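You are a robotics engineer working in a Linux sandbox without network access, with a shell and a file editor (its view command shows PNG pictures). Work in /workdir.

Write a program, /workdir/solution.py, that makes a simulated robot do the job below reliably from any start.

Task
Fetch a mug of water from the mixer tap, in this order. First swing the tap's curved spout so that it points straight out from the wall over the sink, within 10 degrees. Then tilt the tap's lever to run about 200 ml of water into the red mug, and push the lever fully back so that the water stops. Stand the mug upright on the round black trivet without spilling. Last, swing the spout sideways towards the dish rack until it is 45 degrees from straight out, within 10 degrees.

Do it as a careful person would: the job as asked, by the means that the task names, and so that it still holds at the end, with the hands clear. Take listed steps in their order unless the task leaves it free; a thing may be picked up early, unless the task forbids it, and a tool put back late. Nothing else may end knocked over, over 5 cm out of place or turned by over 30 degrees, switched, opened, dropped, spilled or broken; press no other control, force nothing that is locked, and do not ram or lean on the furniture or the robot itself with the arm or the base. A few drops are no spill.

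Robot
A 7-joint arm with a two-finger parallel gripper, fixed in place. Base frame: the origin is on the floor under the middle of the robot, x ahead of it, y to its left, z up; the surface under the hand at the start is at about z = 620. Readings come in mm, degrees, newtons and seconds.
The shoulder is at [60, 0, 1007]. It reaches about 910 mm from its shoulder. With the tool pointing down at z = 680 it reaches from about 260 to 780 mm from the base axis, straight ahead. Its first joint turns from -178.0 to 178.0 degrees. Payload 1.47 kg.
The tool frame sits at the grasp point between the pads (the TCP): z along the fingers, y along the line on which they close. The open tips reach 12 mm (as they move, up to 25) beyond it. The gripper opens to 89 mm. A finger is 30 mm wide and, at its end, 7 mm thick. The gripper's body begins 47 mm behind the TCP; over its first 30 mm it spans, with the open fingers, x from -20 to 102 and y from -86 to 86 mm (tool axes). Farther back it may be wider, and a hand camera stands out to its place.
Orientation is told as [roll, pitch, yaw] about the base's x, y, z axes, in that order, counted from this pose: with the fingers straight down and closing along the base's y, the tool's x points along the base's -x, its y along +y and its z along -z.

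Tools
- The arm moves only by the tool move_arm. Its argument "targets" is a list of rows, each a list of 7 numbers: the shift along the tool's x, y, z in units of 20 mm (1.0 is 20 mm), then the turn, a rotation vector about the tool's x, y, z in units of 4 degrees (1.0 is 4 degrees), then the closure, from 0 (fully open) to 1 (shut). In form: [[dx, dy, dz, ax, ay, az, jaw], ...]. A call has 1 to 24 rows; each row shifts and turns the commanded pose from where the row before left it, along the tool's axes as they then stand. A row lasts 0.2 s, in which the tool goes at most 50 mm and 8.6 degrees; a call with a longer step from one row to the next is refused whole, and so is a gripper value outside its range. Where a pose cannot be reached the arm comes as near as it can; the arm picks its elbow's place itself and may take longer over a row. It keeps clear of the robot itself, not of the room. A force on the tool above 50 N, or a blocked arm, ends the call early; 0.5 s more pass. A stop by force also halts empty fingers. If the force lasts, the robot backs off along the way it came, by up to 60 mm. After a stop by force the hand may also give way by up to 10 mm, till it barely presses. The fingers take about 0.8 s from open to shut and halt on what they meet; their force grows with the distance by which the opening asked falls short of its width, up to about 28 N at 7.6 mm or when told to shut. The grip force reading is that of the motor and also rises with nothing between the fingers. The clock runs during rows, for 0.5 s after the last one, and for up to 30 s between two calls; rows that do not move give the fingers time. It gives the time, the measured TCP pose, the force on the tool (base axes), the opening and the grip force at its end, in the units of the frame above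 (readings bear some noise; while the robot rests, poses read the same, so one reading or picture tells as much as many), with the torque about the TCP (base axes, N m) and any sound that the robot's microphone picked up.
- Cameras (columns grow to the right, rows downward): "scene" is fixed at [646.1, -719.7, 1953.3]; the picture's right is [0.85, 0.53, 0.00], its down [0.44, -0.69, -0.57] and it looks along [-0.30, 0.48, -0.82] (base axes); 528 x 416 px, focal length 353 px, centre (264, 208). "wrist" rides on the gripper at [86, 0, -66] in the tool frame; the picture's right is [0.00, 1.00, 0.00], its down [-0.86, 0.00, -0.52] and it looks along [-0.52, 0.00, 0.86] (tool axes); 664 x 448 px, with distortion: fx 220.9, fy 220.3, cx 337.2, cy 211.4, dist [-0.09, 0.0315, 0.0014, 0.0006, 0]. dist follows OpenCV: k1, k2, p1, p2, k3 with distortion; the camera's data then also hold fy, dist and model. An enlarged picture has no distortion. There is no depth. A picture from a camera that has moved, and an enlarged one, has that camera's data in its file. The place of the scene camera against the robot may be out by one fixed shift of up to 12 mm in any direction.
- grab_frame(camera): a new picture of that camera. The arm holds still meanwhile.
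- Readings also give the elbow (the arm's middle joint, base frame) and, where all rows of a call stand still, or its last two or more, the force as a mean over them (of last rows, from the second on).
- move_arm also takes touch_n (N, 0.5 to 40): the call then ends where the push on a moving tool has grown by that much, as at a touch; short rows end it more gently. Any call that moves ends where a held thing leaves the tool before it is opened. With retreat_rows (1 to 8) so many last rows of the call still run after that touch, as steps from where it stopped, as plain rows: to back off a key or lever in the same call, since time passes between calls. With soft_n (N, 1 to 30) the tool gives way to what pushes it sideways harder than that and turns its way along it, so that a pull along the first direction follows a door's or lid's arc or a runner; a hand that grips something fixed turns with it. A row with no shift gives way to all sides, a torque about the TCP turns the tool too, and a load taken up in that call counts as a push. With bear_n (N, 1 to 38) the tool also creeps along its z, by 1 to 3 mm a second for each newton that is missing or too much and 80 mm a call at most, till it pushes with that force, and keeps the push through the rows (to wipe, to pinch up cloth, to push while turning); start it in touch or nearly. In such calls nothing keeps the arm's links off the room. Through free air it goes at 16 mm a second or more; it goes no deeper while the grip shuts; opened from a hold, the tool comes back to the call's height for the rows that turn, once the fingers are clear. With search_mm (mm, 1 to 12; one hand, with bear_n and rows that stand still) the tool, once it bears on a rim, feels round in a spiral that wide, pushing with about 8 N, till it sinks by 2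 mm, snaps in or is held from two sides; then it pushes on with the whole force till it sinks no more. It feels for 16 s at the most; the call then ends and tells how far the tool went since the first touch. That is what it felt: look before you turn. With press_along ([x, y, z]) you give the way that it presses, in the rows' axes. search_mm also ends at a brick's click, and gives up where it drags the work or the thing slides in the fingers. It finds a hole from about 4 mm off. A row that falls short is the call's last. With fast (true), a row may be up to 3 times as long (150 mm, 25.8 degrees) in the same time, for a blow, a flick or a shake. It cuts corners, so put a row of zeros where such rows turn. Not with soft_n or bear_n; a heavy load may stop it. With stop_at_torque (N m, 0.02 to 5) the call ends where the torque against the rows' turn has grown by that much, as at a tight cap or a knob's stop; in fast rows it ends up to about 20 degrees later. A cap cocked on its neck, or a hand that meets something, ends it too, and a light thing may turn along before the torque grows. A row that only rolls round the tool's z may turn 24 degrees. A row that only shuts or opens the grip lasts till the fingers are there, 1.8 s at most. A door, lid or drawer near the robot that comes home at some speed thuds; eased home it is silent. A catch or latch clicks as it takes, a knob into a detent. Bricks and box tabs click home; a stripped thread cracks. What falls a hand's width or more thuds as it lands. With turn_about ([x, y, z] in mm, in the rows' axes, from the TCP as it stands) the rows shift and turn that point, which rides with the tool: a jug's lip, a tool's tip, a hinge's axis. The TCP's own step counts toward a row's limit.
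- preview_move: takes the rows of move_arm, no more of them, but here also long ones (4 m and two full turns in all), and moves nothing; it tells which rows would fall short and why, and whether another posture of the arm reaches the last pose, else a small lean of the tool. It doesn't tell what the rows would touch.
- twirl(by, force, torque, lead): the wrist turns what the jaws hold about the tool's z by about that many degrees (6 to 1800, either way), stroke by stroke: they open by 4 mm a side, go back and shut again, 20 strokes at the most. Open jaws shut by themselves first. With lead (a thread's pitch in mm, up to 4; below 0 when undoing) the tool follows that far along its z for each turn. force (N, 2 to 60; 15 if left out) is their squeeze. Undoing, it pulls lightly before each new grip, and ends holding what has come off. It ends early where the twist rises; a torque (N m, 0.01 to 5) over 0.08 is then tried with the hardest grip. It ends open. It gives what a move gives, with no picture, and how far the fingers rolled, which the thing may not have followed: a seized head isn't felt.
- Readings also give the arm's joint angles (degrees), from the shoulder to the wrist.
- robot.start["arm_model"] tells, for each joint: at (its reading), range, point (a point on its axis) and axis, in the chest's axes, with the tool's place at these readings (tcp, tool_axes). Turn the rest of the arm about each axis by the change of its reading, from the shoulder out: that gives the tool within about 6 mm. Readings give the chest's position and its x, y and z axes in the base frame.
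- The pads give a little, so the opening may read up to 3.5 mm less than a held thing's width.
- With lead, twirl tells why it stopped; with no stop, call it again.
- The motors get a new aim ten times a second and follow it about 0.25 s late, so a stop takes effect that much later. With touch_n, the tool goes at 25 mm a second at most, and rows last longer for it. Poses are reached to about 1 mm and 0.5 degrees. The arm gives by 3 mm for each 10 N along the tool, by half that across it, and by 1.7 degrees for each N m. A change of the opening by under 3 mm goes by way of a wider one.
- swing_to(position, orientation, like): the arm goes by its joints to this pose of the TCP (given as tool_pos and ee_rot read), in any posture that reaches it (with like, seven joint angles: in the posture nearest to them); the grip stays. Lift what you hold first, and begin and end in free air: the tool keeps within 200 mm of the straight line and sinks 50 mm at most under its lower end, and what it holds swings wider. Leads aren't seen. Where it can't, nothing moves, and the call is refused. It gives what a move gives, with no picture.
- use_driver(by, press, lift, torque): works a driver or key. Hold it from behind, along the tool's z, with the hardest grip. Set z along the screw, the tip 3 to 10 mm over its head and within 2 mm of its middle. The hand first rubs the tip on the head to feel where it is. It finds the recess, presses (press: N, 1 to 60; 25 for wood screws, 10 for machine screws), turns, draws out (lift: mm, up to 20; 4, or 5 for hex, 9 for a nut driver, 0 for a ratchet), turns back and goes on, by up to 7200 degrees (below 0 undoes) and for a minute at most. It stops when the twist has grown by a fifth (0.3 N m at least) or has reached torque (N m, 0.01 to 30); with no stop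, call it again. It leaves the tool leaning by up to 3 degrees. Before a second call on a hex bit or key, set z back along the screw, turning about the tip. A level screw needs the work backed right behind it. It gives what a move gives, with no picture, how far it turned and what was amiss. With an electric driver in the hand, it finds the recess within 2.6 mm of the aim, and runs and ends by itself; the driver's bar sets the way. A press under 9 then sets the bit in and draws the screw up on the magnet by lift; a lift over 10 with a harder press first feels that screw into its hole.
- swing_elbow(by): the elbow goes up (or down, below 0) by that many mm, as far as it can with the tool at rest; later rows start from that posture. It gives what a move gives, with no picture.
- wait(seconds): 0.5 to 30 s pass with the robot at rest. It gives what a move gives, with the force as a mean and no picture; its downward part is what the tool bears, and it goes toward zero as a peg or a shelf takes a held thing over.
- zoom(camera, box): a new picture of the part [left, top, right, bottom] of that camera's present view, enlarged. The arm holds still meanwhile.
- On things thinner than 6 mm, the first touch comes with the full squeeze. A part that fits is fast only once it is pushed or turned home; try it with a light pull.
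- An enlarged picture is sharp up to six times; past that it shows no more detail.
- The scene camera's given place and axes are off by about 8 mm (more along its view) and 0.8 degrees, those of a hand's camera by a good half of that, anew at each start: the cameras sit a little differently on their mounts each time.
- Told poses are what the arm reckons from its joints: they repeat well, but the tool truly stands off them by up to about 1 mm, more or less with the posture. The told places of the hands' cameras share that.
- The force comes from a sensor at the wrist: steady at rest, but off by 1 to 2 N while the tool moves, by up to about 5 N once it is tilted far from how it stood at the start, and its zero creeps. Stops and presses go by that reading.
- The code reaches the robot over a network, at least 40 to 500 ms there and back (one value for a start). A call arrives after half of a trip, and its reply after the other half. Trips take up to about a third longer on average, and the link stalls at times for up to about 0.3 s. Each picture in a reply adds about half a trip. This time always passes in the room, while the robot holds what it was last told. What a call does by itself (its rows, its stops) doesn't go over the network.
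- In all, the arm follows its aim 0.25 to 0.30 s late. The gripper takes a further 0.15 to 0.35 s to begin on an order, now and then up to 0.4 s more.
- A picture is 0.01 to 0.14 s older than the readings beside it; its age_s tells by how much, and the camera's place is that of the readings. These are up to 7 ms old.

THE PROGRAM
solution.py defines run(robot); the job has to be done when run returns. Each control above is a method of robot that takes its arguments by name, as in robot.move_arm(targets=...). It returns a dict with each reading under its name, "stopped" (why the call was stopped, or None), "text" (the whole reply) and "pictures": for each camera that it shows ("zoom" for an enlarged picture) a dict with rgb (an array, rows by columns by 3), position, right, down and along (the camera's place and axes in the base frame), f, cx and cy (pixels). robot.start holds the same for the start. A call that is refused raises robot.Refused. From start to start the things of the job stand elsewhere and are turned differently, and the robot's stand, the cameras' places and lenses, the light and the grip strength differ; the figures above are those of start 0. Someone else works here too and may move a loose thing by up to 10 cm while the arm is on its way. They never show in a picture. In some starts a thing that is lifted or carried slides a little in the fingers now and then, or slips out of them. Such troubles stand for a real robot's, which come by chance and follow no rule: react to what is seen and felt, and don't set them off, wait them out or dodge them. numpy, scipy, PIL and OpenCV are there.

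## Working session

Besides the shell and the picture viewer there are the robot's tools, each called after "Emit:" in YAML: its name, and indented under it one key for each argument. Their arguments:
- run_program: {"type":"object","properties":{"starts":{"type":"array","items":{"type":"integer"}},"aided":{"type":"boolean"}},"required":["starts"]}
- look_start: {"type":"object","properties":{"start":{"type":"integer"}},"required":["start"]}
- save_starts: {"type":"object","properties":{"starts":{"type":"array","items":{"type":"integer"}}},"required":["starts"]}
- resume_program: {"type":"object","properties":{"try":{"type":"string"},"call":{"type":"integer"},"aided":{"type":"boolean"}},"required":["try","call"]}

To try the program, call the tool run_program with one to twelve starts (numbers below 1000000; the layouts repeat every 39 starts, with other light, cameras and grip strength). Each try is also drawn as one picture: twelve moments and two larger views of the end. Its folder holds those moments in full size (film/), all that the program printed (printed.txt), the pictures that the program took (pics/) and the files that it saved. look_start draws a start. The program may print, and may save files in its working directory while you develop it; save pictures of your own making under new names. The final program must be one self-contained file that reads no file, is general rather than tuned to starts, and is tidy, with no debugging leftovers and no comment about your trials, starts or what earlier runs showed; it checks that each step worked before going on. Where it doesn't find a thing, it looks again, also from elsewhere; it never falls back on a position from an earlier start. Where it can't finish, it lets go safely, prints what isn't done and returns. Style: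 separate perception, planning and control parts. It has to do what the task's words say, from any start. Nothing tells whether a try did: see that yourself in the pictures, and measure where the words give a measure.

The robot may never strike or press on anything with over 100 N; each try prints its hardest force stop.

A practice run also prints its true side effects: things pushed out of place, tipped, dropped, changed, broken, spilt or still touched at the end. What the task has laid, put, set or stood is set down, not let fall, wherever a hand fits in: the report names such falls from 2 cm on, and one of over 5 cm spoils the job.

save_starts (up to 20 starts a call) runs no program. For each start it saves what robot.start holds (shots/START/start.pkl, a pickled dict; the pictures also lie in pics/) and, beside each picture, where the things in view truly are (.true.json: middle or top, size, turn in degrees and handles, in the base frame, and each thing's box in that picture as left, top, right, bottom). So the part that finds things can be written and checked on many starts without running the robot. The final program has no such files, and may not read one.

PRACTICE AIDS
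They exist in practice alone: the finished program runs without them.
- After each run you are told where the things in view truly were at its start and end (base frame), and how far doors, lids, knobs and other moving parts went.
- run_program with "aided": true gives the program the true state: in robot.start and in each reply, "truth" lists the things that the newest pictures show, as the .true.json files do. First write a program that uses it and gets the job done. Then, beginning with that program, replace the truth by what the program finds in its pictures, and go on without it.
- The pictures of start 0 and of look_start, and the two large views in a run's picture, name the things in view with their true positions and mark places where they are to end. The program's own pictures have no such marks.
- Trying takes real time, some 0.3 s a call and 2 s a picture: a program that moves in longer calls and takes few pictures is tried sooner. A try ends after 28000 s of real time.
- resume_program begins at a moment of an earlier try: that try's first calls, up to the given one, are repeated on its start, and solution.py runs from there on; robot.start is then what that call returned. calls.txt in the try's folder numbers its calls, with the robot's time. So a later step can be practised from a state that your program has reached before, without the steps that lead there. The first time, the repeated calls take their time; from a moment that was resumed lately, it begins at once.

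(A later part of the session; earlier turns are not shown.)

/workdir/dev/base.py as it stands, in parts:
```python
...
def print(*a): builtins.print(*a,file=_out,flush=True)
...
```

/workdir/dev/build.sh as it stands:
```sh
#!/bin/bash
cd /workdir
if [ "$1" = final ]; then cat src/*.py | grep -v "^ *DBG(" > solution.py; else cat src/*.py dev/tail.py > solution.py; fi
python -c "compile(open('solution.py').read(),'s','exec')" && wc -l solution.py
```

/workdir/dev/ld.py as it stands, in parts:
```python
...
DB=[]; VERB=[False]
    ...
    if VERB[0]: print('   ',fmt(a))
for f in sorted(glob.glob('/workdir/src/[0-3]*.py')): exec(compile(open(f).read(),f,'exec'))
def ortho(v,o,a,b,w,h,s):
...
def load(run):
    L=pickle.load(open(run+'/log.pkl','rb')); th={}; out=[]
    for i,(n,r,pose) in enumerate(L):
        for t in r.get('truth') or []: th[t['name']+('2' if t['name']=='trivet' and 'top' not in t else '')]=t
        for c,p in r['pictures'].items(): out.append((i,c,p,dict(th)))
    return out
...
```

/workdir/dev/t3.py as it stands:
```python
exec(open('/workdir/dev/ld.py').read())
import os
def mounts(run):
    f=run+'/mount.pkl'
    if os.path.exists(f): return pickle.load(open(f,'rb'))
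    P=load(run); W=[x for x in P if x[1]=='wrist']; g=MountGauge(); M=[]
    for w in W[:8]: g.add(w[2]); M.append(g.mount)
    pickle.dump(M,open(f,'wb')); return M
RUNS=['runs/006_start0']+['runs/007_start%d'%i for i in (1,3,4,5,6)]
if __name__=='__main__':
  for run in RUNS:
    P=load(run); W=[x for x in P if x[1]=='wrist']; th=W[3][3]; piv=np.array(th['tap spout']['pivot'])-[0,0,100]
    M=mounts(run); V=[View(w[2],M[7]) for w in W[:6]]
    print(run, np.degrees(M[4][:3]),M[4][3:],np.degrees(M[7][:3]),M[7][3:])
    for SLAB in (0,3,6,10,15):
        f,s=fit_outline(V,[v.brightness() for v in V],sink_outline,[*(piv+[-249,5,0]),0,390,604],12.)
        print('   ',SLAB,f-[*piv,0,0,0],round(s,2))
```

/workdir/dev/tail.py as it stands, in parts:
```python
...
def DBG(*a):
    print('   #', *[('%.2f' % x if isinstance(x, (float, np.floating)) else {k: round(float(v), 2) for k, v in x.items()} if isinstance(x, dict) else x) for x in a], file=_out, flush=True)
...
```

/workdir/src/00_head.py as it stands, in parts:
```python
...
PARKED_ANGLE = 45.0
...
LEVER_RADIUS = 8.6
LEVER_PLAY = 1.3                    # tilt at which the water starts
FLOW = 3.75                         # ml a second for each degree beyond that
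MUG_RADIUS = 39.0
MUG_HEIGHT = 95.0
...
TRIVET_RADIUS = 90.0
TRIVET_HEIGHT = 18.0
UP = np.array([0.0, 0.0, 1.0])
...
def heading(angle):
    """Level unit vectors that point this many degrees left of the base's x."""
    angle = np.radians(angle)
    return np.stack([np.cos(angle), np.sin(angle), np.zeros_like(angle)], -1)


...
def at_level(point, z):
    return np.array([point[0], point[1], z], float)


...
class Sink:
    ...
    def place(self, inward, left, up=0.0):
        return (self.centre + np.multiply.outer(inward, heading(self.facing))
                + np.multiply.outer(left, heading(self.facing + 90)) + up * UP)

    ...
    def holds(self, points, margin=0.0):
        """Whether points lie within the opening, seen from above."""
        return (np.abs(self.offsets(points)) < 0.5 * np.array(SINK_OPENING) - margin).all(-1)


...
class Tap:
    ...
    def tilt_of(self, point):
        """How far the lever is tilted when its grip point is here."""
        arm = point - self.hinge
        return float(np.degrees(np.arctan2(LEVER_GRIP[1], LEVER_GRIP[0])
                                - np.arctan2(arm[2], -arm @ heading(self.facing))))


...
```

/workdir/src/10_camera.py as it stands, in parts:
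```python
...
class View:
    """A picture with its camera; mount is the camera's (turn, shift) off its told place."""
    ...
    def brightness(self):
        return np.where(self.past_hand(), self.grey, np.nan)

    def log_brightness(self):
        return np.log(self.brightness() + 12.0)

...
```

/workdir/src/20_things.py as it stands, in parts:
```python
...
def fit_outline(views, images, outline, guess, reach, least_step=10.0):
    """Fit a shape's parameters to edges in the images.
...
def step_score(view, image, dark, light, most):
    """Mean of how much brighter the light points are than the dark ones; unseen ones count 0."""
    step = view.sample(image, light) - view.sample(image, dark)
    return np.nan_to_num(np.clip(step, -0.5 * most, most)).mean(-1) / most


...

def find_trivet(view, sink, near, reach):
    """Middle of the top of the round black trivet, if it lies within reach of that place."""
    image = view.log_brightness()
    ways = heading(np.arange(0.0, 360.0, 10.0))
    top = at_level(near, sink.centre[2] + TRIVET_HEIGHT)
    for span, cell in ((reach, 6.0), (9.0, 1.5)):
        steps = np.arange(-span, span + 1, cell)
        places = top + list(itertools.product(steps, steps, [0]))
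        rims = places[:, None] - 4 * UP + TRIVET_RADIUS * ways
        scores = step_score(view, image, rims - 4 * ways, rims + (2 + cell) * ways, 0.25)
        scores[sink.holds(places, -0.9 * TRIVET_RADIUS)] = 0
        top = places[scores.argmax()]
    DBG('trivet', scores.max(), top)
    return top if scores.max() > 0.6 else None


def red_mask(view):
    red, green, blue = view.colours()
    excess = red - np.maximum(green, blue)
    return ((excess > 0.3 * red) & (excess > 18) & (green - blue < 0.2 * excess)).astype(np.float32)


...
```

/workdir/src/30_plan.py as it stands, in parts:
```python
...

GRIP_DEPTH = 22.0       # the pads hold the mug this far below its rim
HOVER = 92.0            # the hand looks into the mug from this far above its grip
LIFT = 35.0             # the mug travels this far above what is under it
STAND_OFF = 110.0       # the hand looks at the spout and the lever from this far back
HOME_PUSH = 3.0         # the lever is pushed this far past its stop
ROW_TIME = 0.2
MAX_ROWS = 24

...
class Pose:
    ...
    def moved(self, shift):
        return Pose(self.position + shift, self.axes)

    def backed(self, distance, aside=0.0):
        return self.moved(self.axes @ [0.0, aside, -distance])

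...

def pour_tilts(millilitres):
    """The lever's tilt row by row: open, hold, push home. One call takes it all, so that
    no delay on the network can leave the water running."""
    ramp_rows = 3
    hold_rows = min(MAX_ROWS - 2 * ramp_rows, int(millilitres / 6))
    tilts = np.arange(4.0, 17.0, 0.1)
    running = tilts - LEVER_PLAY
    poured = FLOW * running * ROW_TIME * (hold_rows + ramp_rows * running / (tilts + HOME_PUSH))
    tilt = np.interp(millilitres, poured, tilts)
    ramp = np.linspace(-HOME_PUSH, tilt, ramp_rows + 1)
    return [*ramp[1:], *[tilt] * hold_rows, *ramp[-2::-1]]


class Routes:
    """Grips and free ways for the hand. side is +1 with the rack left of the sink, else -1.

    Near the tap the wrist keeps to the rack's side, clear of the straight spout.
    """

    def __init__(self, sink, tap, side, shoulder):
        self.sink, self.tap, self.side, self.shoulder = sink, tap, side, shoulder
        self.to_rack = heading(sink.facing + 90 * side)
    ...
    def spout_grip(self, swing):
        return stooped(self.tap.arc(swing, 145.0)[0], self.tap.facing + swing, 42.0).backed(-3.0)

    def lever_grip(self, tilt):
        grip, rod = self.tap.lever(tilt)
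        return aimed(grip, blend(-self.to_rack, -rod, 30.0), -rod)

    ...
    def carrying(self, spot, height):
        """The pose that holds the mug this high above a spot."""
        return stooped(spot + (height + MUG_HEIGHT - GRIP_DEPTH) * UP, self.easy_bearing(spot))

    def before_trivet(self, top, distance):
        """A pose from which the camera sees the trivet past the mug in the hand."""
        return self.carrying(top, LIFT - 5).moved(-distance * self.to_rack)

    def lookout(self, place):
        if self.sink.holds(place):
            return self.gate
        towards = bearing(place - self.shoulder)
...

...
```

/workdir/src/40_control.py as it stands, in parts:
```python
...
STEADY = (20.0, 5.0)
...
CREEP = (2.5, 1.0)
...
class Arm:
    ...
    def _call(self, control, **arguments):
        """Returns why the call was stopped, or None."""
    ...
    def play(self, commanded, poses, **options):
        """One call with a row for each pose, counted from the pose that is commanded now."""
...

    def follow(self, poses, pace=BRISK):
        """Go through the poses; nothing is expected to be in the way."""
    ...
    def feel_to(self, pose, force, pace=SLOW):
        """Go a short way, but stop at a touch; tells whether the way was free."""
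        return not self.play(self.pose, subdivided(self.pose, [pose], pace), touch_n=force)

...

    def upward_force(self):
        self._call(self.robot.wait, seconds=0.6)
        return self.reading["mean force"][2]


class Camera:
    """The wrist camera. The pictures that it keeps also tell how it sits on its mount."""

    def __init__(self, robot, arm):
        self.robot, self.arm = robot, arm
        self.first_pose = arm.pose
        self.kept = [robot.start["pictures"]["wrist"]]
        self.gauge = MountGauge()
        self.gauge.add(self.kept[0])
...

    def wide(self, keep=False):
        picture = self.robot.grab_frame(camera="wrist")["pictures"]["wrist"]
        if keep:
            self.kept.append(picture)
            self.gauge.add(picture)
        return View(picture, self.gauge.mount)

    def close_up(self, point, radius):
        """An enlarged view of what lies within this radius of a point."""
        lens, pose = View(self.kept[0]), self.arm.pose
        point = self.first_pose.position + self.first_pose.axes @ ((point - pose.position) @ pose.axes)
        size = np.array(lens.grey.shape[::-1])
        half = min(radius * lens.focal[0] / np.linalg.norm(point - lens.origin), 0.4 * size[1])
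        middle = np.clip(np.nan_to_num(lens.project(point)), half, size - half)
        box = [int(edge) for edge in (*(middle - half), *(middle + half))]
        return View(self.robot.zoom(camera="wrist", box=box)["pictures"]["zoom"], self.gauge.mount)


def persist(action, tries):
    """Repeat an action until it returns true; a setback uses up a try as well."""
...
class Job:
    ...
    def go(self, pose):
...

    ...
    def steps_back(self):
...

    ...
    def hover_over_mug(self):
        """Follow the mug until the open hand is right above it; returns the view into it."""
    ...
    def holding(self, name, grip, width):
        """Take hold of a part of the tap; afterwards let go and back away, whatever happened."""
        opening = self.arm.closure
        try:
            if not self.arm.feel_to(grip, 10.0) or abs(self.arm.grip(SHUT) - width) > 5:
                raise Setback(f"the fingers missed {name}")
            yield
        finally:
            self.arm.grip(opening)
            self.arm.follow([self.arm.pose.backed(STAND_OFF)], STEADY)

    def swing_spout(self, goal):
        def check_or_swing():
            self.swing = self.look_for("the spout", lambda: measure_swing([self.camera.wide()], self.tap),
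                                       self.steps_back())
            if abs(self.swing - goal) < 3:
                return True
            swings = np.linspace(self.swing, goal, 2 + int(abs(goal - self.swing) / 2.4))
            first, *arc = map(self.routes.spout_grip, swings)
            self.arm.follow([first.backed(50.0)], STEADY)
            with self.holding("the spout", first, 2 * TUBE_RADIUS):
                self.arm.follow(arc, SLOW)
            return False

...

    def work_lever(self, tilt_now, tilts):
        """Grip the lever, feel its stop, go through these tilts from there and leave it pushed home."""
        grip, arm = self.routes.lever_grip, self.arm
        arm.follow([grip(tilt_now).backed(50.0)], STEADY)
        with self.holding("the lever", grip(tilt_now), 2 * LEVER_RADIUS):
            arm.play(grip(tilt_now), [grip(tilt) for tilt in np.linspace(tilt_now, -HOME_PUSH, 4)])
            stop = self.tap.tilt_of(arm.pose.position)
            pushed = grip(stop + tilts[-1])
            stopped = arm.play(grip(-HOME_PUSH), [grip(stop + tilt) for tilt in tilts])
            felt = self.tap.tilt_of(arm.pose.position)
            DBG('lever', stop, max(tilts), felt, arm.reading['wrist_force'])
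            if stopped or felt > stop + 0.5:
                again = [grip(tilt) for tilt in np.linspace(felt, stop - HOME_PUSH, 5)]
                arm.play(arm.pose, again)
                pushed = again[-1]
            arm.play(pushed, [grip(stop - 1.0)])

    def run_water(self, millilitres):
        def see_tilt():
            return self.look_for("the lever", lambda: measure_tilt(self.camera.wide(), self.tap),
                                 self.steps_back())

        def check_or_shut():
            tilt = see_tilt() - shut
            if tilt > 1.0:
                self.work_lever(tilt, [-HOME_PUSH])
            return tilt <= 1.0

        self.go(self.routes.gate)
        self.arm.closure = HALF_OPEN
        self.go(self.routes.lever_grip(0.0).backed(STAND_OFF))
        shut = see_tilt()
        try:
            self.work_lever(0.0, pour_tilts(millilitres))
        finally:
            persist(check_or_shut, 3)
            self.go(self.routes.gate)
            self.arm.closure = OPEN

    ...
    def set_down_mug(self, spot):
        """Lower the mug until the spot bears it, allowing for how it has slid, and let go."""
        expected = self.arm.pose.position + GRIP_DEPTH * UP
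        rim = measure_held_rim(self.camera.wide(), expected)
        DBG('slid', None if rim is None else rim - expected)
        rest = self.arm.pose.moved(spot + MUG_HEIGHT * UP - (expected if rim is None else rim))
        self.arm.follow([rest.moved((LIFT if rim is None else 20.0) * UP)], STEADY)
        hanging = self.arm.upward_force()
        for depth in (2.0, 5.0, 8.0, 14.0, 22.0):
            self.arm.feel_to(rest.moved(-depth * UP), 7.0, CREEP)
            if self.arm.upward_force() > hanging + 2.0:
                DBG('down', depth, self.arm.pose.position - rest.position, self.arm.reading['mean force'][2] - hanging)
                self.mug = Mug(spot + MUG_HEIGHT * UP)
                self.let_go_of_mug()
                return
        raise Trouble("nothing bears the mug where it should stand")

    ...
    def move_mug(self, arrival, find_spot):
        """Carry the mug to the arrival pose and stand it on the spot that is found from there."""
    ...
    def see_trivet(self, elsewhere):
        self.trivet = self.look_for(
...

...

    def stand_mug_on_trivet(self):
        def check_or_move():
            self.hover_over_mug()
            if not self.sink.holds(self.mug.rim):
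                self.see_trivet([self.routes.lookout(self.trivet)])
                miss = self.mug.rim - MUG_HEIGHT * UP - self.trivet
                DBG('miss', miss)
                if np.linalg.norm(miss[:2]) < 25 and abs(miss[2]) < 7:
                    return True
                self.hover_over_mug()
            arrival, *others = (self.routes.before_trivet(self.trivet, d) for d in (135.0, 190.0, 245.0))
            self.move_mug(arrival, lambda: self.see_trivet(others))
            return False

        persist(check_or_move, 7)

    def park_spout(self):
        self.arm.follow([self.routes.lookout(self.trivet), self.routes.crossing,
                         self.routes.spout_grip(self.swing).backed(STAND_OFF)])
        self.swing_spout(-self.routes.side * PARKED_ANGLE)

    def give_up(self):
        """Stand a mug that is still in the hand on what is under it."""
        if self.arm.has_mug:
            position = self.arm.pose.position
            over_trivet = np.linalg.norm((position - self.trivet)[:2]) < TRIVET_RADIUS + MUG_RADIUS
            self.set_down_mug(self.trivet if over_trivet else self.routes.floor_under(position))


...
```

View /workdir/view/a.png

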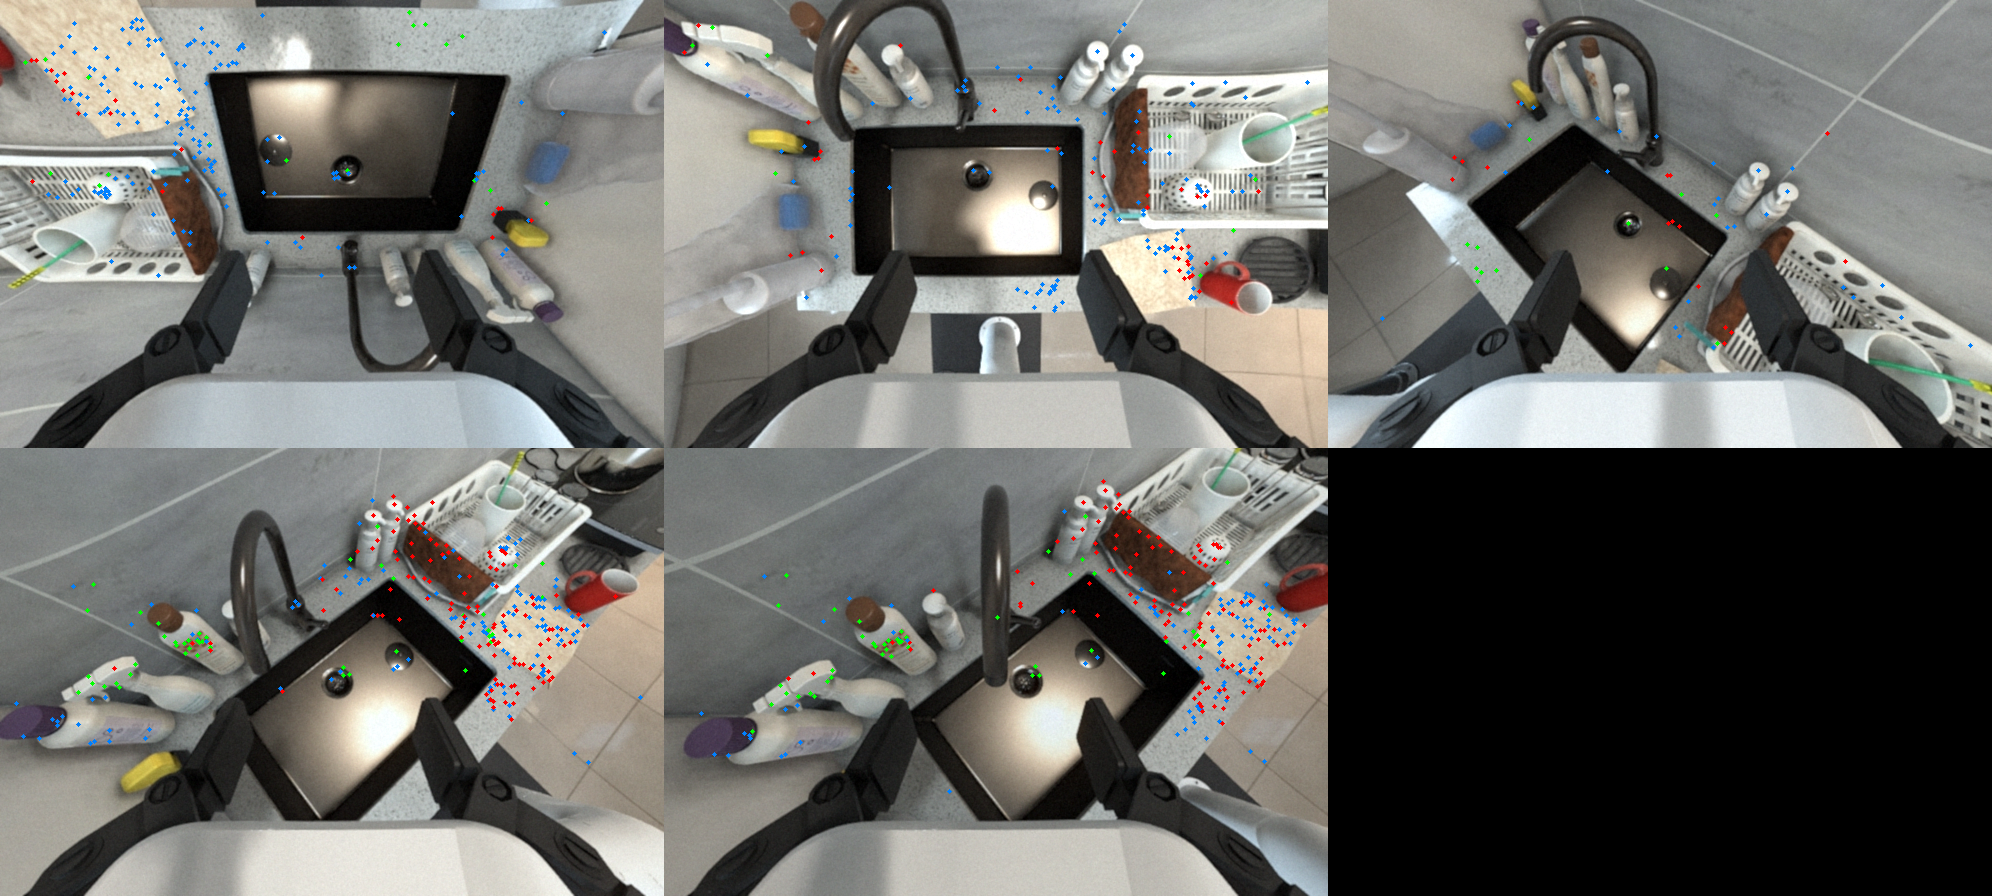

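```bash
cd /workdir && cat > dev/ed.py <<'E'
def sub(f,a,b,n=1):
    s=open('/workdir/src/'+f).read(); assert s.count(a)>=1,(f,a); assert n==0 or s.count(a)==n,(s.count(a),a); open('/workdir/src/'+f,'w').write(s.replace(a,b))
def span(f,a,b,new):
    s=open('/workdir/src/'+f).read(); i=s.index(a); j=s.index(b,i+1); open('/workdir/src/'+f,'w').write(s[:i]+new+s[j:])
H,C,T,P,K='00_head.py','10_camera.py','20_things.py','30_plan.py','40_control.py'
E
python - <<'E'
exec(open('/workdir/dev/ed.py').read())
sub(H,"LEVER_PLAY = 1.3 ","LEVER_PLAY = 1.8 "); sub(H,"FLOW = 3.75 ","FLOW = 3.95 ")
span(T,"def find_trivet","def red_mask",'''def find_trivet(view, sink, near, reach):
    """Middle of the top of the round black trivet, if it lies within reach of that place."""
    ways = heading(np.arange(0.0, 360.0, 10.0))
    ring = TRIVET_RADIUS * ways - 3 * UP
    level = sink.centre[2] + TRIVET_HEIGHT
    steps = np.arange(-reach, reach + 1, 5.0)
    tops = at_level(near, level) + list(itertools.product(steps, steps, [0]))
    rims = tops[:, None] + ring
    scores = step_score(view, view.log_brightness(), rims - 4 * ways, rims + 7 * ways, 0.25)
    scores[sink.holds(tops, -0.9 * TRIVET_RADIUS)] = 0
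    middle, support = fit_outline([view], [view.brightness()],
                                  lambda p, _: (at_level(p, level) + ring, ways),
                                  tops[scores.argmax(), :2], 12.0, least_step=5.0)
    DBG('trivet', scores.max(), tops[scores.argmax()], middle, support)
    return at_level(middle, level) if scores.max() > 0.6 and support > 0.5 else None


''')
sub(P,"GRIP_DEPTH = 22.0","GRIP_DEPTH = 26.0"); sub(P,"HOVER = 92.0","HOVER = 96.0"); sub(P,"LIFT = 35.0","LIFT = 40.0")
sub(P,"ROW_TIME = 0.2\n","RAMP_ROWS = 3           # rows in which the lever opens or shuts\nROW_TIME = 0.2\n")
span(P,"def pour_tilts","class Routes",'''def pour_tilt(millilitres):
    """The lever's tilt that runs this much in five seconds; small amounts take less."""
    return LEVER_PLAY + max(millilitres / (5.0 * FLOW), 3.0)


def pour_rows(millilitres, tilt, call_time):
    """For how many rows to keep the lever at this tilt, if the call that opened it took so long."""
    flow = FLOW * max(tilt - LEVER_PLAY, 1.0)
    dry_time = RAMP_ROWS * ROW_TIME * (LEVER_PLAY + HOME_PUSH) / (max(tilt, 0.0) + HOME_PUSH)
    rows = round((millilitres / flow + dry_time - call_time) / ROW_TIME)
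    return int(np.clip(rows, 0, MAX_ROWS - RAMP_ROWS))


''')
sub(P,"self.carrying(top, LIFT - 5)","self.carrying(top, LIFT - TRIVET_HEIGHT)")
span(K,"    def upward_force","class Camera",'''    def settle(self):
        self._call(self.robot.wait, seconds=0.6)

    def upward_force(self):
        self.settle()
        return self.reading["mean force"][2]


class HeldLever:
    """The lever in the fingers. At its stop, the commanded tilt differs from the felt one."""

    def __init__(self, arm, routes, tilt):
        self.arm, self.routes, self.commanded = arm, routes, tilt
        self.stop = self._tilt_to(-HOME_PUSH)

    def _tilt_to(self, goal, still_rows=0):
        """Returns the tilt that is felt at the end."""
        tilts = [self.commanded] * still_rows + list(np.linspace(self.commanded, goal, RAMP_ROWS + 1))
        start, *poses = map(self.routes.lever_grip, tilts)
        stopped = self.arm.play(start, poses)
        felt = self.routes.tap.tilt_of(self.arm.pose.position)
        self.commanded = felt if stopped else goal
        return felt

    def pour(self, millilitres):
        began = self.arm.reading["t"]
        tilt = self._tilt_to(self.stop + pour_tilt(millilitres)) - self.stop
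        rows = pour_rows(millilitres, tilt, self.arm.reading["t"] - began)
        DBG('lever', self.stop, pour_tilt(millilitres), tilt, rows, self.arm.reading["t"] - began)
        for still_rows in (rows, 0, 0):
            if self._tilt_to(self.stop - HOME_PUSH, still_rows) < self.stop + 0.5:
                return

    def ease_off(self):
        self._tilt_to(self.stop - 1.0)


''')
sub(K,'''    def wide(self, keep=False):
''','''    def wide(self, keep=False):
        self.arm.settle()
''')
sub(K,'''        lens, pose = View(self.kept[0])''','''        self.arm.settle()
        lens, pose = View(self.kept[0])''')
span(K,"    def work_lever","    def run_water",'''    def work_lever(self, tilt, millilitres):
        """Grip the lever where it stands, run this much water and leave it pushed home."""
        grip = self.routes.lever_grip(tilt)
        with self.holding("the lever", grip, 2 * LEVER_RADIUS):
            lever = HeldLever(self.arm, self.routes, tilt)
            if millilitres:
                lever.pour(millilitres)
            lever.ease_off()

''')
sub(K,"self.work_lever(tilt, [-HOME_PUSH])","self.work_lever(tilt, 0.0)")
sub(K,"self.work_lever(0.0, pour_tilts(millilitres))","self.work_lever(0.0, millilitres)")
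sub(K,"            self.arm.follow([first.backed(50.0)], STEADY)\n","")
sub(K,'''        opening = self.arm.closure
''','''        opening = self.arm.closure
        self.arm.follow([grip.backed(50.0)], STEADY)
''')
sub(K,'''        """Go a short way, but stop at a touch; tells whether the way was free."""
''','''        """Go a short way from rest, but stop at a touch; tells whether the way was free."""
        self.settle()
''')
span(K,"        self.arm.follow([rest.moved((LIFT if","                DBG('down'",'''        above = rest.moved((LIFT if rim is None else 20.0) * UP)
        rise = max(above.position[2] - self.arm.pose.position[2], 0.0)
        self.arm.follow([self.arm.pose.moved(rise * UP), above], STEADY)
        hanging = self.arm.upward_force()
        for depth in (2.0, 5.0, 8.0, 14.0, 22.0):
            if not self.arm.feel_to(rest.moved(-depth * UP), 7.0, CREEP):
                # The hand gives way after a touch, so it has to rest the mug again.
                self.arm.follow([self.arm.pose.moved(-2.5 * UP)], CREEP)
            if self.arm.upward_force() > hanging + 2.0:
''')
span(K,"    def stand_mug_on_trivet","    def give_up",'''    def stand_mug_on_trivet(self):
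        def is_on_trivet():
            miss = self.mug.rim - MUG_HEIGHT * UP - self.trivet
            DBG('miss', miss)
            return np.linalg.norm(miss[:2]) < 25 and abs(miss[2]) < 8

        def check_or_move():
            self.hover_over_mug()
            if is_on_trivet():
                self.go(self.routes.lookout(self.trivet))
                self.see_trivet(self.steps_back())
                if is_on_trivet():
                    return True
                self.hover_over_mug()
            arrival, *others = (self.routes.before_trivet(self.trivet, d) for d in (140.0, 190.0, 245.0))
            self.move_mug(arrival, lambda: self.see_trivet(others))
            return False

        persist(check_or_move, 7)

    def park_spout(self):
        self.arm.follow([self.routes.crossing, self.routes.spout_grip(self.swing).backed(STAND_OFF)])
        self.swing_spout(-self.routes.side * PARKED_ANGLE)
        self.arm.follow([self.arm.pose.backed(90.0)])

''')
E
dev/build.sh
cat > dev/t6.py <<'E'
exec(open('/workdir/dev/t3.py').read().split("if __name__")[0])
for run in RUNS[1:]:
    P={x[0]:x for x in load(run) if x[1]!='scene'}; M=mounts(run); th=P[6][3]; piv=np.array(th['tap spout']['pivot'])-[0,0,100]
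    sink=Sink(piv+[-249.5,9,0],0.); V=lambda i:View(P[i][2],M[6]); o=[]
    for i in (0,2,16,18,35,85,87,92):
        if i not in P: continue
        t=time.time(); r=find_trivet(V(i),sink,V(i).origin,420); o.append('%d:%.2f/%.2f%s'%(i,DB[-1][1],DB[-1][4],(DB[-1][3]-P[max(i,16)][3]['trivet']['top'][:2]).round()))
    print(*o,round(time.time()-t,1))
E
python dev/t6.py
cat > dev/key.sh <<'E'
#!/bin/bash
for r in "$@"; do echo "== $r"; grep -E "# (down|slid|lever|tilt|water|miss|glance|SETBACK|NOT|no mug|tap |trivet|swing)|STOP|REFUSED|leant|\{'[a-z]" $r/out.txt | sed -E "s/^ +# //; s/ q \[[^]]*\]//; s/  +/ /g; s/\[ /[/g; s/stopped in //; s/the force on the tool //" | cut -c1-150 | tr '\n' ';'; echo; done
E
chmod +x dev/key.sh
```

```text
1238 solution.py
0:0.36/0.69[282. 359.] 2:0.51/0.67[222. 356.] 16:0.84/0.89[-1.  1.] 18:0.78/0.89[-1.  1.] 35:0.48/0.28[487. 909.] 85:0.82/0.86[-0.  0.] 87:0.41/0.58[-1.  1.] 92:0.76/0.93[-1.  1.] 0.3
0:0.50/0.56[ 95. 163.] 2:0.52/0.64[229. 361.] 16:0.83/0.86[0. 0.] 18:0.64/0.52[-2.  9.] 35:0.47/0.33[488. 904.] 85:0.83/0.86[ 1. -1.] 87:0.44/0.26[ -13. -122.] 92:0.68/0.86[ 1. -1.] 0.3
0:0.79/0.67[-1. -1.] 2:0.54/0.50[240. 363.] 16:0.76/0.81[-0. -0.] 18:0.87/0.83[ 0. -1.] 35:0.50/0.33[485. 909.] 85:0.73/0.81[ 0. -1.] 87:0.43/0.33[ -17. -135.] 92:0.66/1.00[ 0. -0.] 0.3
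0:0.40/0.36[-225.  838.] 2:0.53/0.56[237. 359.] 16:0.78/0.86[-0. -1.] 18:0.84/0.83[-0. -1.] 35:0.53/0.33[488. 908.] 85:0.88/0.50[-0.  6.] 87:0.40/0.71[-1. -2.] 92:0.69/0.96[-0. -1.] 0.3
0:0.46/0.67[174. 357.] 2:0.52/0.56[327. 357.] 16:0.75/0.86[ 0. -0.] 18:0.78/0.83[ 0. -1.] 35:0.54/0.36[489. 908.] 85:0.00/0.00[-279.  221.] 0.2
```

Emit:
run_program:
  starts: [0,2,8,9,10,11]

```text
start 0: the program ran to its end; ended at 214 s after 115 calls; force stops 0; side effects: none; picture: runs/009_start0/film.png
truly, at the start (base frame, mm): tap spout middle [665.0, 227.0, 1127.0], turned to -40.0 degrees (shut 0.0, open 60.0); mug middle [235.0, -477.0, 893.0], turned -179.0 degrees; trivet top [290.0, -630.0, 864.0], turned -90.0 degrees; peg jaw middle [440.0, -175.0, 965.0], turned to -1.8 degrees (shut -12.0, open 22.0); clothes peg middle [440.0, -176.0, 950.0], turned -90.0 degrees
truly, at the end (base frame, mm): tap spout middle [670.0, 120.0, 1127.0], turned to 44.6 degrees (shut 0.0, open 60.0); mug middle [277.0, -619.0, 911.0], turned 136.0 degrees; peg jaw middle [440.0, -175.0, 965.0], turned to -1.8 degrees (shut -12.0, open 22.0); clothes peg middle [440.0, -176.0, 950.0], turned -90.0 degrees; first sink socket switch middle [765.0, -66.0, 1542.0], turned to 0.0 degrees (shut 0.0, open 16.0); hand soap pump middle [749.0, -87.0, 1008.0], slid to -0.0 (shut 0.0, open 12.0); bottle wash pump middle [744.0, -153.0, 1008.0], slid to -0.0 (shut 0.0, open 12.0); brown cloth middle [580.0, -202.0, 926.0], its own corners [[454.0, -223.0, 900.0], [704.0, -226.0, 902.0], [703.0, -194.0, 871.0], [457.0, -197.0, 876.0]], 26% lying open; second sink socket switch middle [765.0, -172.0, 1550.0], turned to 0.0 degrees (shut 0.0, open 16.0); clear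 plastic tub middle [595.0, -301.0, 921.0], turned -90.0 degrees
truly, parts that move: tap spout turns from 0 (shut) to 60 (open) degrees: -40 at the start, -40 to 44.6 on the way, 44.6 at the end; peg jaw turns from -12 (shut) to 22 (open) degrees: -1.8 at the start, -1.8 to -1.8 on the way, -1.8 at the end; first sink socket switch turns from 0 (shut) to 16 (open) degrees: 0 at the start, 0 to 0 on the way, 0 at the end; hand soap pump slides from 0 (shut) to 12 (open) mm: -0 at the start, -0 to -0 on the way, -0 at the end; bottle wash pump slides from 0 (shut) to 12 (open) mm: -0 at the start, -0 to -0 on the way, -0 at the end; second sink socket switch turns from 0 (shut) to 16 (open) degrees: 0 at the start, 0 to 0 on the way, 0 at the end; scouring cream flip cap turns from 0 (shut) to 150 (open) degrees: -0 at the start, -0 to -0 on the way, -0 at the end; dish soap pump slides from 0 (shut) to 12 (open) mm: -0 at the start, -0 to -0 on the way, -0 at the end
Done: about 190 ml in the mug, spout 45 degrees towards the rack.

start 2: the program ran to its end; ended at 197 s after 116 calls; force stops 0; side effects: none; picture: runs/009_start2/film.png
truly, at the start (base frame, mm): tap spout middle [665.0, 127.0, 1127.0], turned to -40.0 degrees (shut 0.0, open 60.0); mug middle [267.0, -579.0, 893.0], turned 3.0 degrees; trivet top [290.0, -730.0, 864.0], turned -90.0 degrees; peg jaw middle [440.0, -275.0, 965.0], turned to -1.8 degrees (shut -12.0, open 22.0); clothes peg middle [440.0, -276.0, 950.0], turned -90.0 degrees; tap lever middle [664.0, 76.0, 916.0], turned to 0.0 degrees (shut 0.0, open 30.0)
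truly, at the end (base frame, mm): tap spout middle [670.0, 20.0, 1127.0], turned to 44.9 degrees (shut 0.0, open 60.0); mug middle [302.0, -743.0, 911.0], turned -46.0 degrees; peg jaw middle [440.0, -275.0, 965.0], turned to -1.8 degrees (shut -12.0, open 22.0); clothes peg middle [440.0, -276.0, 950.0], turned -90.0 degrees; first sink socket switch middle [765.0, -166.0, 1542.0], turned to 0.0 degrees (shut 0.0, open 16.0); hand soap pump middle [749.0, -187.0, 1008.0], slid to -0.0 (shut 0.0, open 12.0); bottle wash pump middle [744.0, -253.0, 1008.0], slid to -0.0 (shut 0.0, open 12.0); brown cloth middle [580.0, -302.0, 926.0], its own corners [[454.0, -323.0, 900.0], [704.0, -326.0, 902.0], [703.0, -294.0, 871.0], [457.0, -297.0, 876.0]], 26% lying open; second sink socket switch middle [765.0, -272.0, 1550.0], turned to 0.0 degrees (shut 0.0, open 16.0); clear plastic tub middle [595.0, -401.0, 921.0], turned -90.0 degrees
truly, parts that move: tap spout turns from 0 (shut) to 60 (open) degrees: -40 at the start, -40.1 to 44.9 on the way, 44.9 at the end; peg jaw turns from -12 (shut) to 22 (open) degrees: -1.8 at the start, -1.8 to -1.8 on the way, -1.8 at the end; tap lever turns from 0 (shut) to 30 (open) degrees: 0 at the start, 0 to 13 on the way, 0 at the end; hand soap pump slides from 0 (shut) to 12 (open) mm: -0 at the start, -0 to -0 on the way, -0 at the end; bottle wash pump slides from 0 (shut) to 12 (open) mm: -0 at the start, -0 to -0 on the way, -0 at the end; first sink socket switch turns from 0 (shut) to 16 (open) degrees: 0 at the start, 0 to 0 on the way, 0 at the end; second sink socket switch turns from 0 (shut) to 16 (open) degrees: 0 at the start, 0 to 0 on the way, 0 at the end; scouring cream flip cap turns from 0 (shut) to 150 (open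) degrees: -0 at the start, -0 to -0 on the way, -0 at the end
Done: about 189 ml in the mug, spout 45 degrees towards the rack.

start 8: the program ran to its end; ended at 192 s after 111 calls; force stops 0; side effects: none; picture: runs/009_start8/film.png
truly, at the start (base frame, mm): tap spout middle [665.0, 127.0, 1127.0], turned to -40.0 degrees (shut 0.0, open 60.0); mug middle [280.0, -608.0, 894.0], turned -90.0 degrees; trivet top [290.0, -730.0, 864.0], turned -90.0 degrees; peg jaw middle [440.0, -275.0, 965.0], turned to -1.8 degrees (shut -12.0, open 22.0)
truly, at the end (base frame, mm): tap spout middle [670.0, 20.0, 1127.0], turned to 44.7 degrees (shut 0.0, open 60.0); mug middle [287.0, -747.0, 911.0], turned -97.0 degrees; peg jaw middle [440.0, -275.0, 965.0], turned to -1.8 degrees (shut -12.0, open 22.0); clothes peg middle [440.0, -276.0, 950.0], turned -90.0 degrees; first sink socket switch middle [765.0, -166.0, 1542.0], turned to 0.0 degrees (shut 0.0, open 16.0); hand soap pump middle [749.0, -187.0, 1008.0], slid to -0.0 (shut 0.0, open 12.0); bottle wash pump middle [744.0, -253.0, 1008.0], slid to -0.0 (shut 0.0, open 12.0); brown cloth middle [580.0, -302.0, 926.0], its own corners [[454.0, -323.0, 900.0], [704.0, -326.0, 902.0], [703.0, -294.0, 871.0], [457.0, -297.0, 876.0]], 26% lying open; second sink socket switch middle [765.0, -272.0, 1550.0], turned to 0.0 degrees (shut 0.0, open 16.0); clear plastic tub middle [595.0, -401.0, 921.0], turned -90.0 degrees
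truly, parts that move: tap spout turns from 0 (shut) to 60 (open) degrees: -40 at the start, -40 to 44.7 on the way, 44.7 at the end; peg jaw turns from -12 (shut) to 22 (open) degrees: -1.8 at the start, -1.8 to -1.8 on the way, -1.8 at the end; hand soap pump slides from 0 (shut) to 12 (open) mm: -0 at the start, -0 to -0 on the way, -0 at the end; bottle wash pump slides from 0 (shut) to 12 (open) mm: -0 at the start, -0 to -0 on the way, -0 at the end; first sink socket switch turns from 0 (shut) to 16 (open) degrees: 0 at the start, 0 to 0 on the way, 0 at the end; scouring cream flip cap turns from 0 (shut) to 150 (open) degrees: -0 at the start, -0 to -0 on the way, -0 at the end; dish soap pump slides from 0 (shut) to 12 (open) mm: -0 at the start, -0 to -0 on the way, -0 at the end; tap lever turns from 0 (shut) to 30 (open) degrees: 0 at the start, 0 to 12 on the way, 0 at the end
Done: about 192 ml in the mug, spout 45 degrees towards the rack.

start 9: the program ran to its end; ended at 217 s after 112 calls; force stops 0; side effects: none; picture: runs/009_start9/film.png
truly, at the start (base frame, mm): tap spout middle [665.0, 177.0, 1127.0], turned to -40.0 degrees (shut 0.0, open 60.0); mug middle [280.0, -558.0, 894.0], turned -90.0 degrees; trivet top [290.0, -680.0, 864.0], turned -90.0 degrees; peg jaw middle [440.0, -225.0, 965.0], turned to -1.8 degrees (shut -12.0, open 22.0); clothes peg middle [440.0, -226.0, 950.0], turned -90.0 degrees
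truly, at the end (base frame, mm): tap spout middle [669.0, 70.0, 1127.0], turned to 44.4 degrees (shut 0.0, open 60.0); mug middle [288.0, -699.0, 911.0], turned -93.0 degrees; peg jaw middle [440.0, -225.0, 965.0], turned to -1.8 degrees (shut -12.0, open 22.0); clothes peg middle [440.0, -226.0, 950.0], turned -90.0 degrees; first sink socket switch middle [765.0, -116.0, 1542.0], turned to 0.0 degrees (shut 0.0, open 16.0); hand soap pump middle [749.0, -137.0, 1008.0], slid to -0.0 (shut 0.0, open 12.0); bottle wash pump middle [744.0, -203.0, 1008.0], slid to -0.0 (shut 0.0, open 12.0); brown cloth middle [580.0, -252.0, 926.0], its own corners [[454.0, -273.0, 900.0], [704.0, -276.0, 902.0], [703.0, -244.0, 871.0], [457.0, -247.0, 876.0]], 26% lying open; second sink socket switch middle [765.0, -222.0, 1550.0], turned to 0.0 degrees (shut 0.0, open 16.0); clear plastic tub middle [595.0, -351.0, 921.0], turned -90.0 degrees
truly, parts that move: tap spout turns from 0 (shut) to 60 (open) degrees: -40 at the start, -40 to 44.4 on the way, 44.4 at the end; peg jaw turns from -12 (shut) to 22 (open) degrees: -1.8 at the start, -1.8 to -1.8 on the way, -1.8 at the end; first sink socket switch turns from 0 (shut) to 16 (open) degrees: 0 at the start, 0 to 0 on the way, 0 at the end; hand soap pump slides from 0 (shut) to 12 (open) mm: -0 at the start, -0 to -0 on the way, -0 at the end; bottle wash pump slides from 0 (shut) to 12 (open) mm: -0 at the start, -0 to -0 on the way, -0 at the end; second sink socket switch turns from 0 (shut) to 16 (open) degrees: 0 at the start, 0 to 0 on the way, 0 at the end; scouring cream flip cap turns from 0 (shut) to 150 (open) degrees: -0 at the start, -0 to -0 on the way, -0 at the end; dish soap pump slides from 0 (shut) to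 12 (open) mm: -0 at the start, -0 to -0 on the way, -0 at the end
Done: about 190 ml in the mug, spout 45 degrees towards the rack.

start 10: the program ran to its end; ended at 215 s after 114 calls; force stops 0; side effects: none; picture: runs/009_start10/film.png
truly, at the start (base frame, mm): tap spout middle [715.0, 127.0, 1127.0], turned to -40.0 degrees (shut 0.0, open 60.0); mug middle [330.0, -608.0, 894.0], turned -90.0 degrees; trivet top [340.0, -730.0, 864.0], turned -90.0 degrees; peg jaw middle [490.0, -275.0, 965.0], turned to -1.8 degrees (shut -12.0, open 22.0)
truly, at the end (base frame, mm): tap spout middle [719.0, 21.0, 1127.0], turned to 44.2 degrees (shut 0.0, open 60.0); mug middle [339.0, -750.0, 911.0], turned -95.0 degrees; peg jaw middle [490.0, -275.0, 965.0], turned to -1.8 degrees (shut -12.0, open 22.0); clothes peg middle [490.0, -276.0, 950.0], turned -90.0 degrees; first sink socket switch middle [815.0, -166.0, 1542.0], turned to 0.0 degrees (shut 0.0, open 16.0); hand soap pump middle [799.0, -187.0, 1008.0], slid to -0.0 (shut 0.0, open 12.0); bottle wash pump middle [794.0, -253.0, 1008.0], slid to -0.0 (shut 0.0, open 12.0); brown cloth middle [630.0, -302.0, 926.0], its own corners [[504.0, -323.0, 900.0], [754.0, -326.0, 902.0], [753.0, -294.0, 871.0], [507.0, -297.0, 876.0]], 26% lying open; second sink socket switch middle [815.0, -272.0, 1550.0], turned to 0.0 degrees (shut 0.0, open 16.0)
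truly, parts that move: tap spout turns from 0 (shut) to 60 (open) degrees: -40 at the start, -40 to 44.2 on the way, 44.2 at the end; peg jaw turns from -12 (shut) to 22 (open) degrees: -1.8 at the start, -1.8 to -1.8 on the way, -1.8 at the end; hand soap pump slides from 0 (shut) to 12 (open) mm: -0 at the start, -0 to -0 on the way, -0 at the end; bottle wash pump slides from 0 (shut) to 12 (open) mm: -0 at the start, -0 to -0 on the way, -0 at the end; first sink socket switch turns from 0 (shut) to 16 (open) degrees: 0 at the start, 0 to 0 on the way, 0 at the end; second sink socket switch turns from 0 (shut) to 16 (open) degrees: 0 at the start, 0 to 0 on the way, 0 at the end; scouring cream flip cap turns from 0 (shut) to 150 (open) degrees: -0 at the start, -0 to -0 on the way, -0 at the end; dish soap pump slides from 0 (shut) to 12 (open) mm: -0 at the start, -0 to -0 on the way, -0 at the end
Done: about 185 ml in the mug, spout 44 degrees towards the rack.

start 11: the program ran to its end; ended at 191 s after 113 calls; force stops 0; side effects: none; picture: runs/009_start11/film.png
truly, at the start (base frame, mm): tap spout middle [765.0, 177.0, 1127.0], turned to -40.0 degrees (shut 0.0, open 60.0); mug middle [380.0, -558.0, 894.0], turned -90.0 degrees; trivet top [390.0, -680.0, 864.0], turned -90.0 degrees
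truly, at the end (base frame, mm): tap spout middle [770.0, 70.0, 1127.0], turned to 44.7 degrees (shut 0.0, open 60.0); mug middle [390.0, -699.0, 911.0], turned -91.0 degrees; peg jaw middle [540.0, -225.0, 965.0], turned to -1.8 degrees (shut -12.0, open 22.0); clothes peg middle [540.0, -226.0, 950.0], turned -90.0 degrees; first sink socket switch middle [865.0, -116.0, 1542.0], turned to 0.0 degrees (shut 0.0, open 16.0); hand soap pump middle [849.0, -137.0, 1008.0], slid to -0.0 (shut 0.0, open 12.0); bottle wash pump middle [844.0, -203.0, 1008.0], slid to -0.0 (shut 0.0, open 12.0); brown cloth middle [680.0, -252.0, 926.0], its own corners [[554.0, -273.0, 900.0], [804.0, -276.0, 902.0], [803.0, -244.0, 871.0], [557.0, -247.0, 876.0]], 26% lying open; second sink socket switch middle [865.0, -222.0, 1550.0], turned to 0.0 degrees (shut 0.0, open 16.0); clear plastic tub middle [695.0, -351.0, 921.0], turned -90.0 degrees
truly, parts that move: tap spout turns from 0 (shut) to 60 (open) degrees: -40 at the start, -40 to 44.7 on the way, 44.7 at the end; peg jaw turns from -12 (shut) to 22 (open) degrees: -1.8 at the start, -1.8 to -1.8 on the way, -1.8 at the end; hand soap pump slides from 0 (shut) to 12 (open) mm: -0 at the start, -0 to -0 on the way, -0 at the end; bottle wash pump slides from 0 (shut) to 12 (open) mm: -0 at the start, -0 to -0 on the way, -0 at the end; first sink socket switch turns from 0 (shut) to 16 (open) degrees: 0 at the start, 0 to 0 on the way, 0 at the end; second sink socket switch turns from 0 (shut) to 16 (open) degrees: 0 at the start, 0 to 0 on the way, 0 at the end; scouring cream flip cap turns from 0 (shut) to 150 (open) degrees: -0 at the start, -0 to -0 on the way, -0 at the end; dish soap pump slides from 0 (shut) to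 12 (open) mm: -0 at the start, -0 to -0 on the way, -0 at the end
Done: about 185 ml in the mug, spout 45 degrees towards the rack.
```

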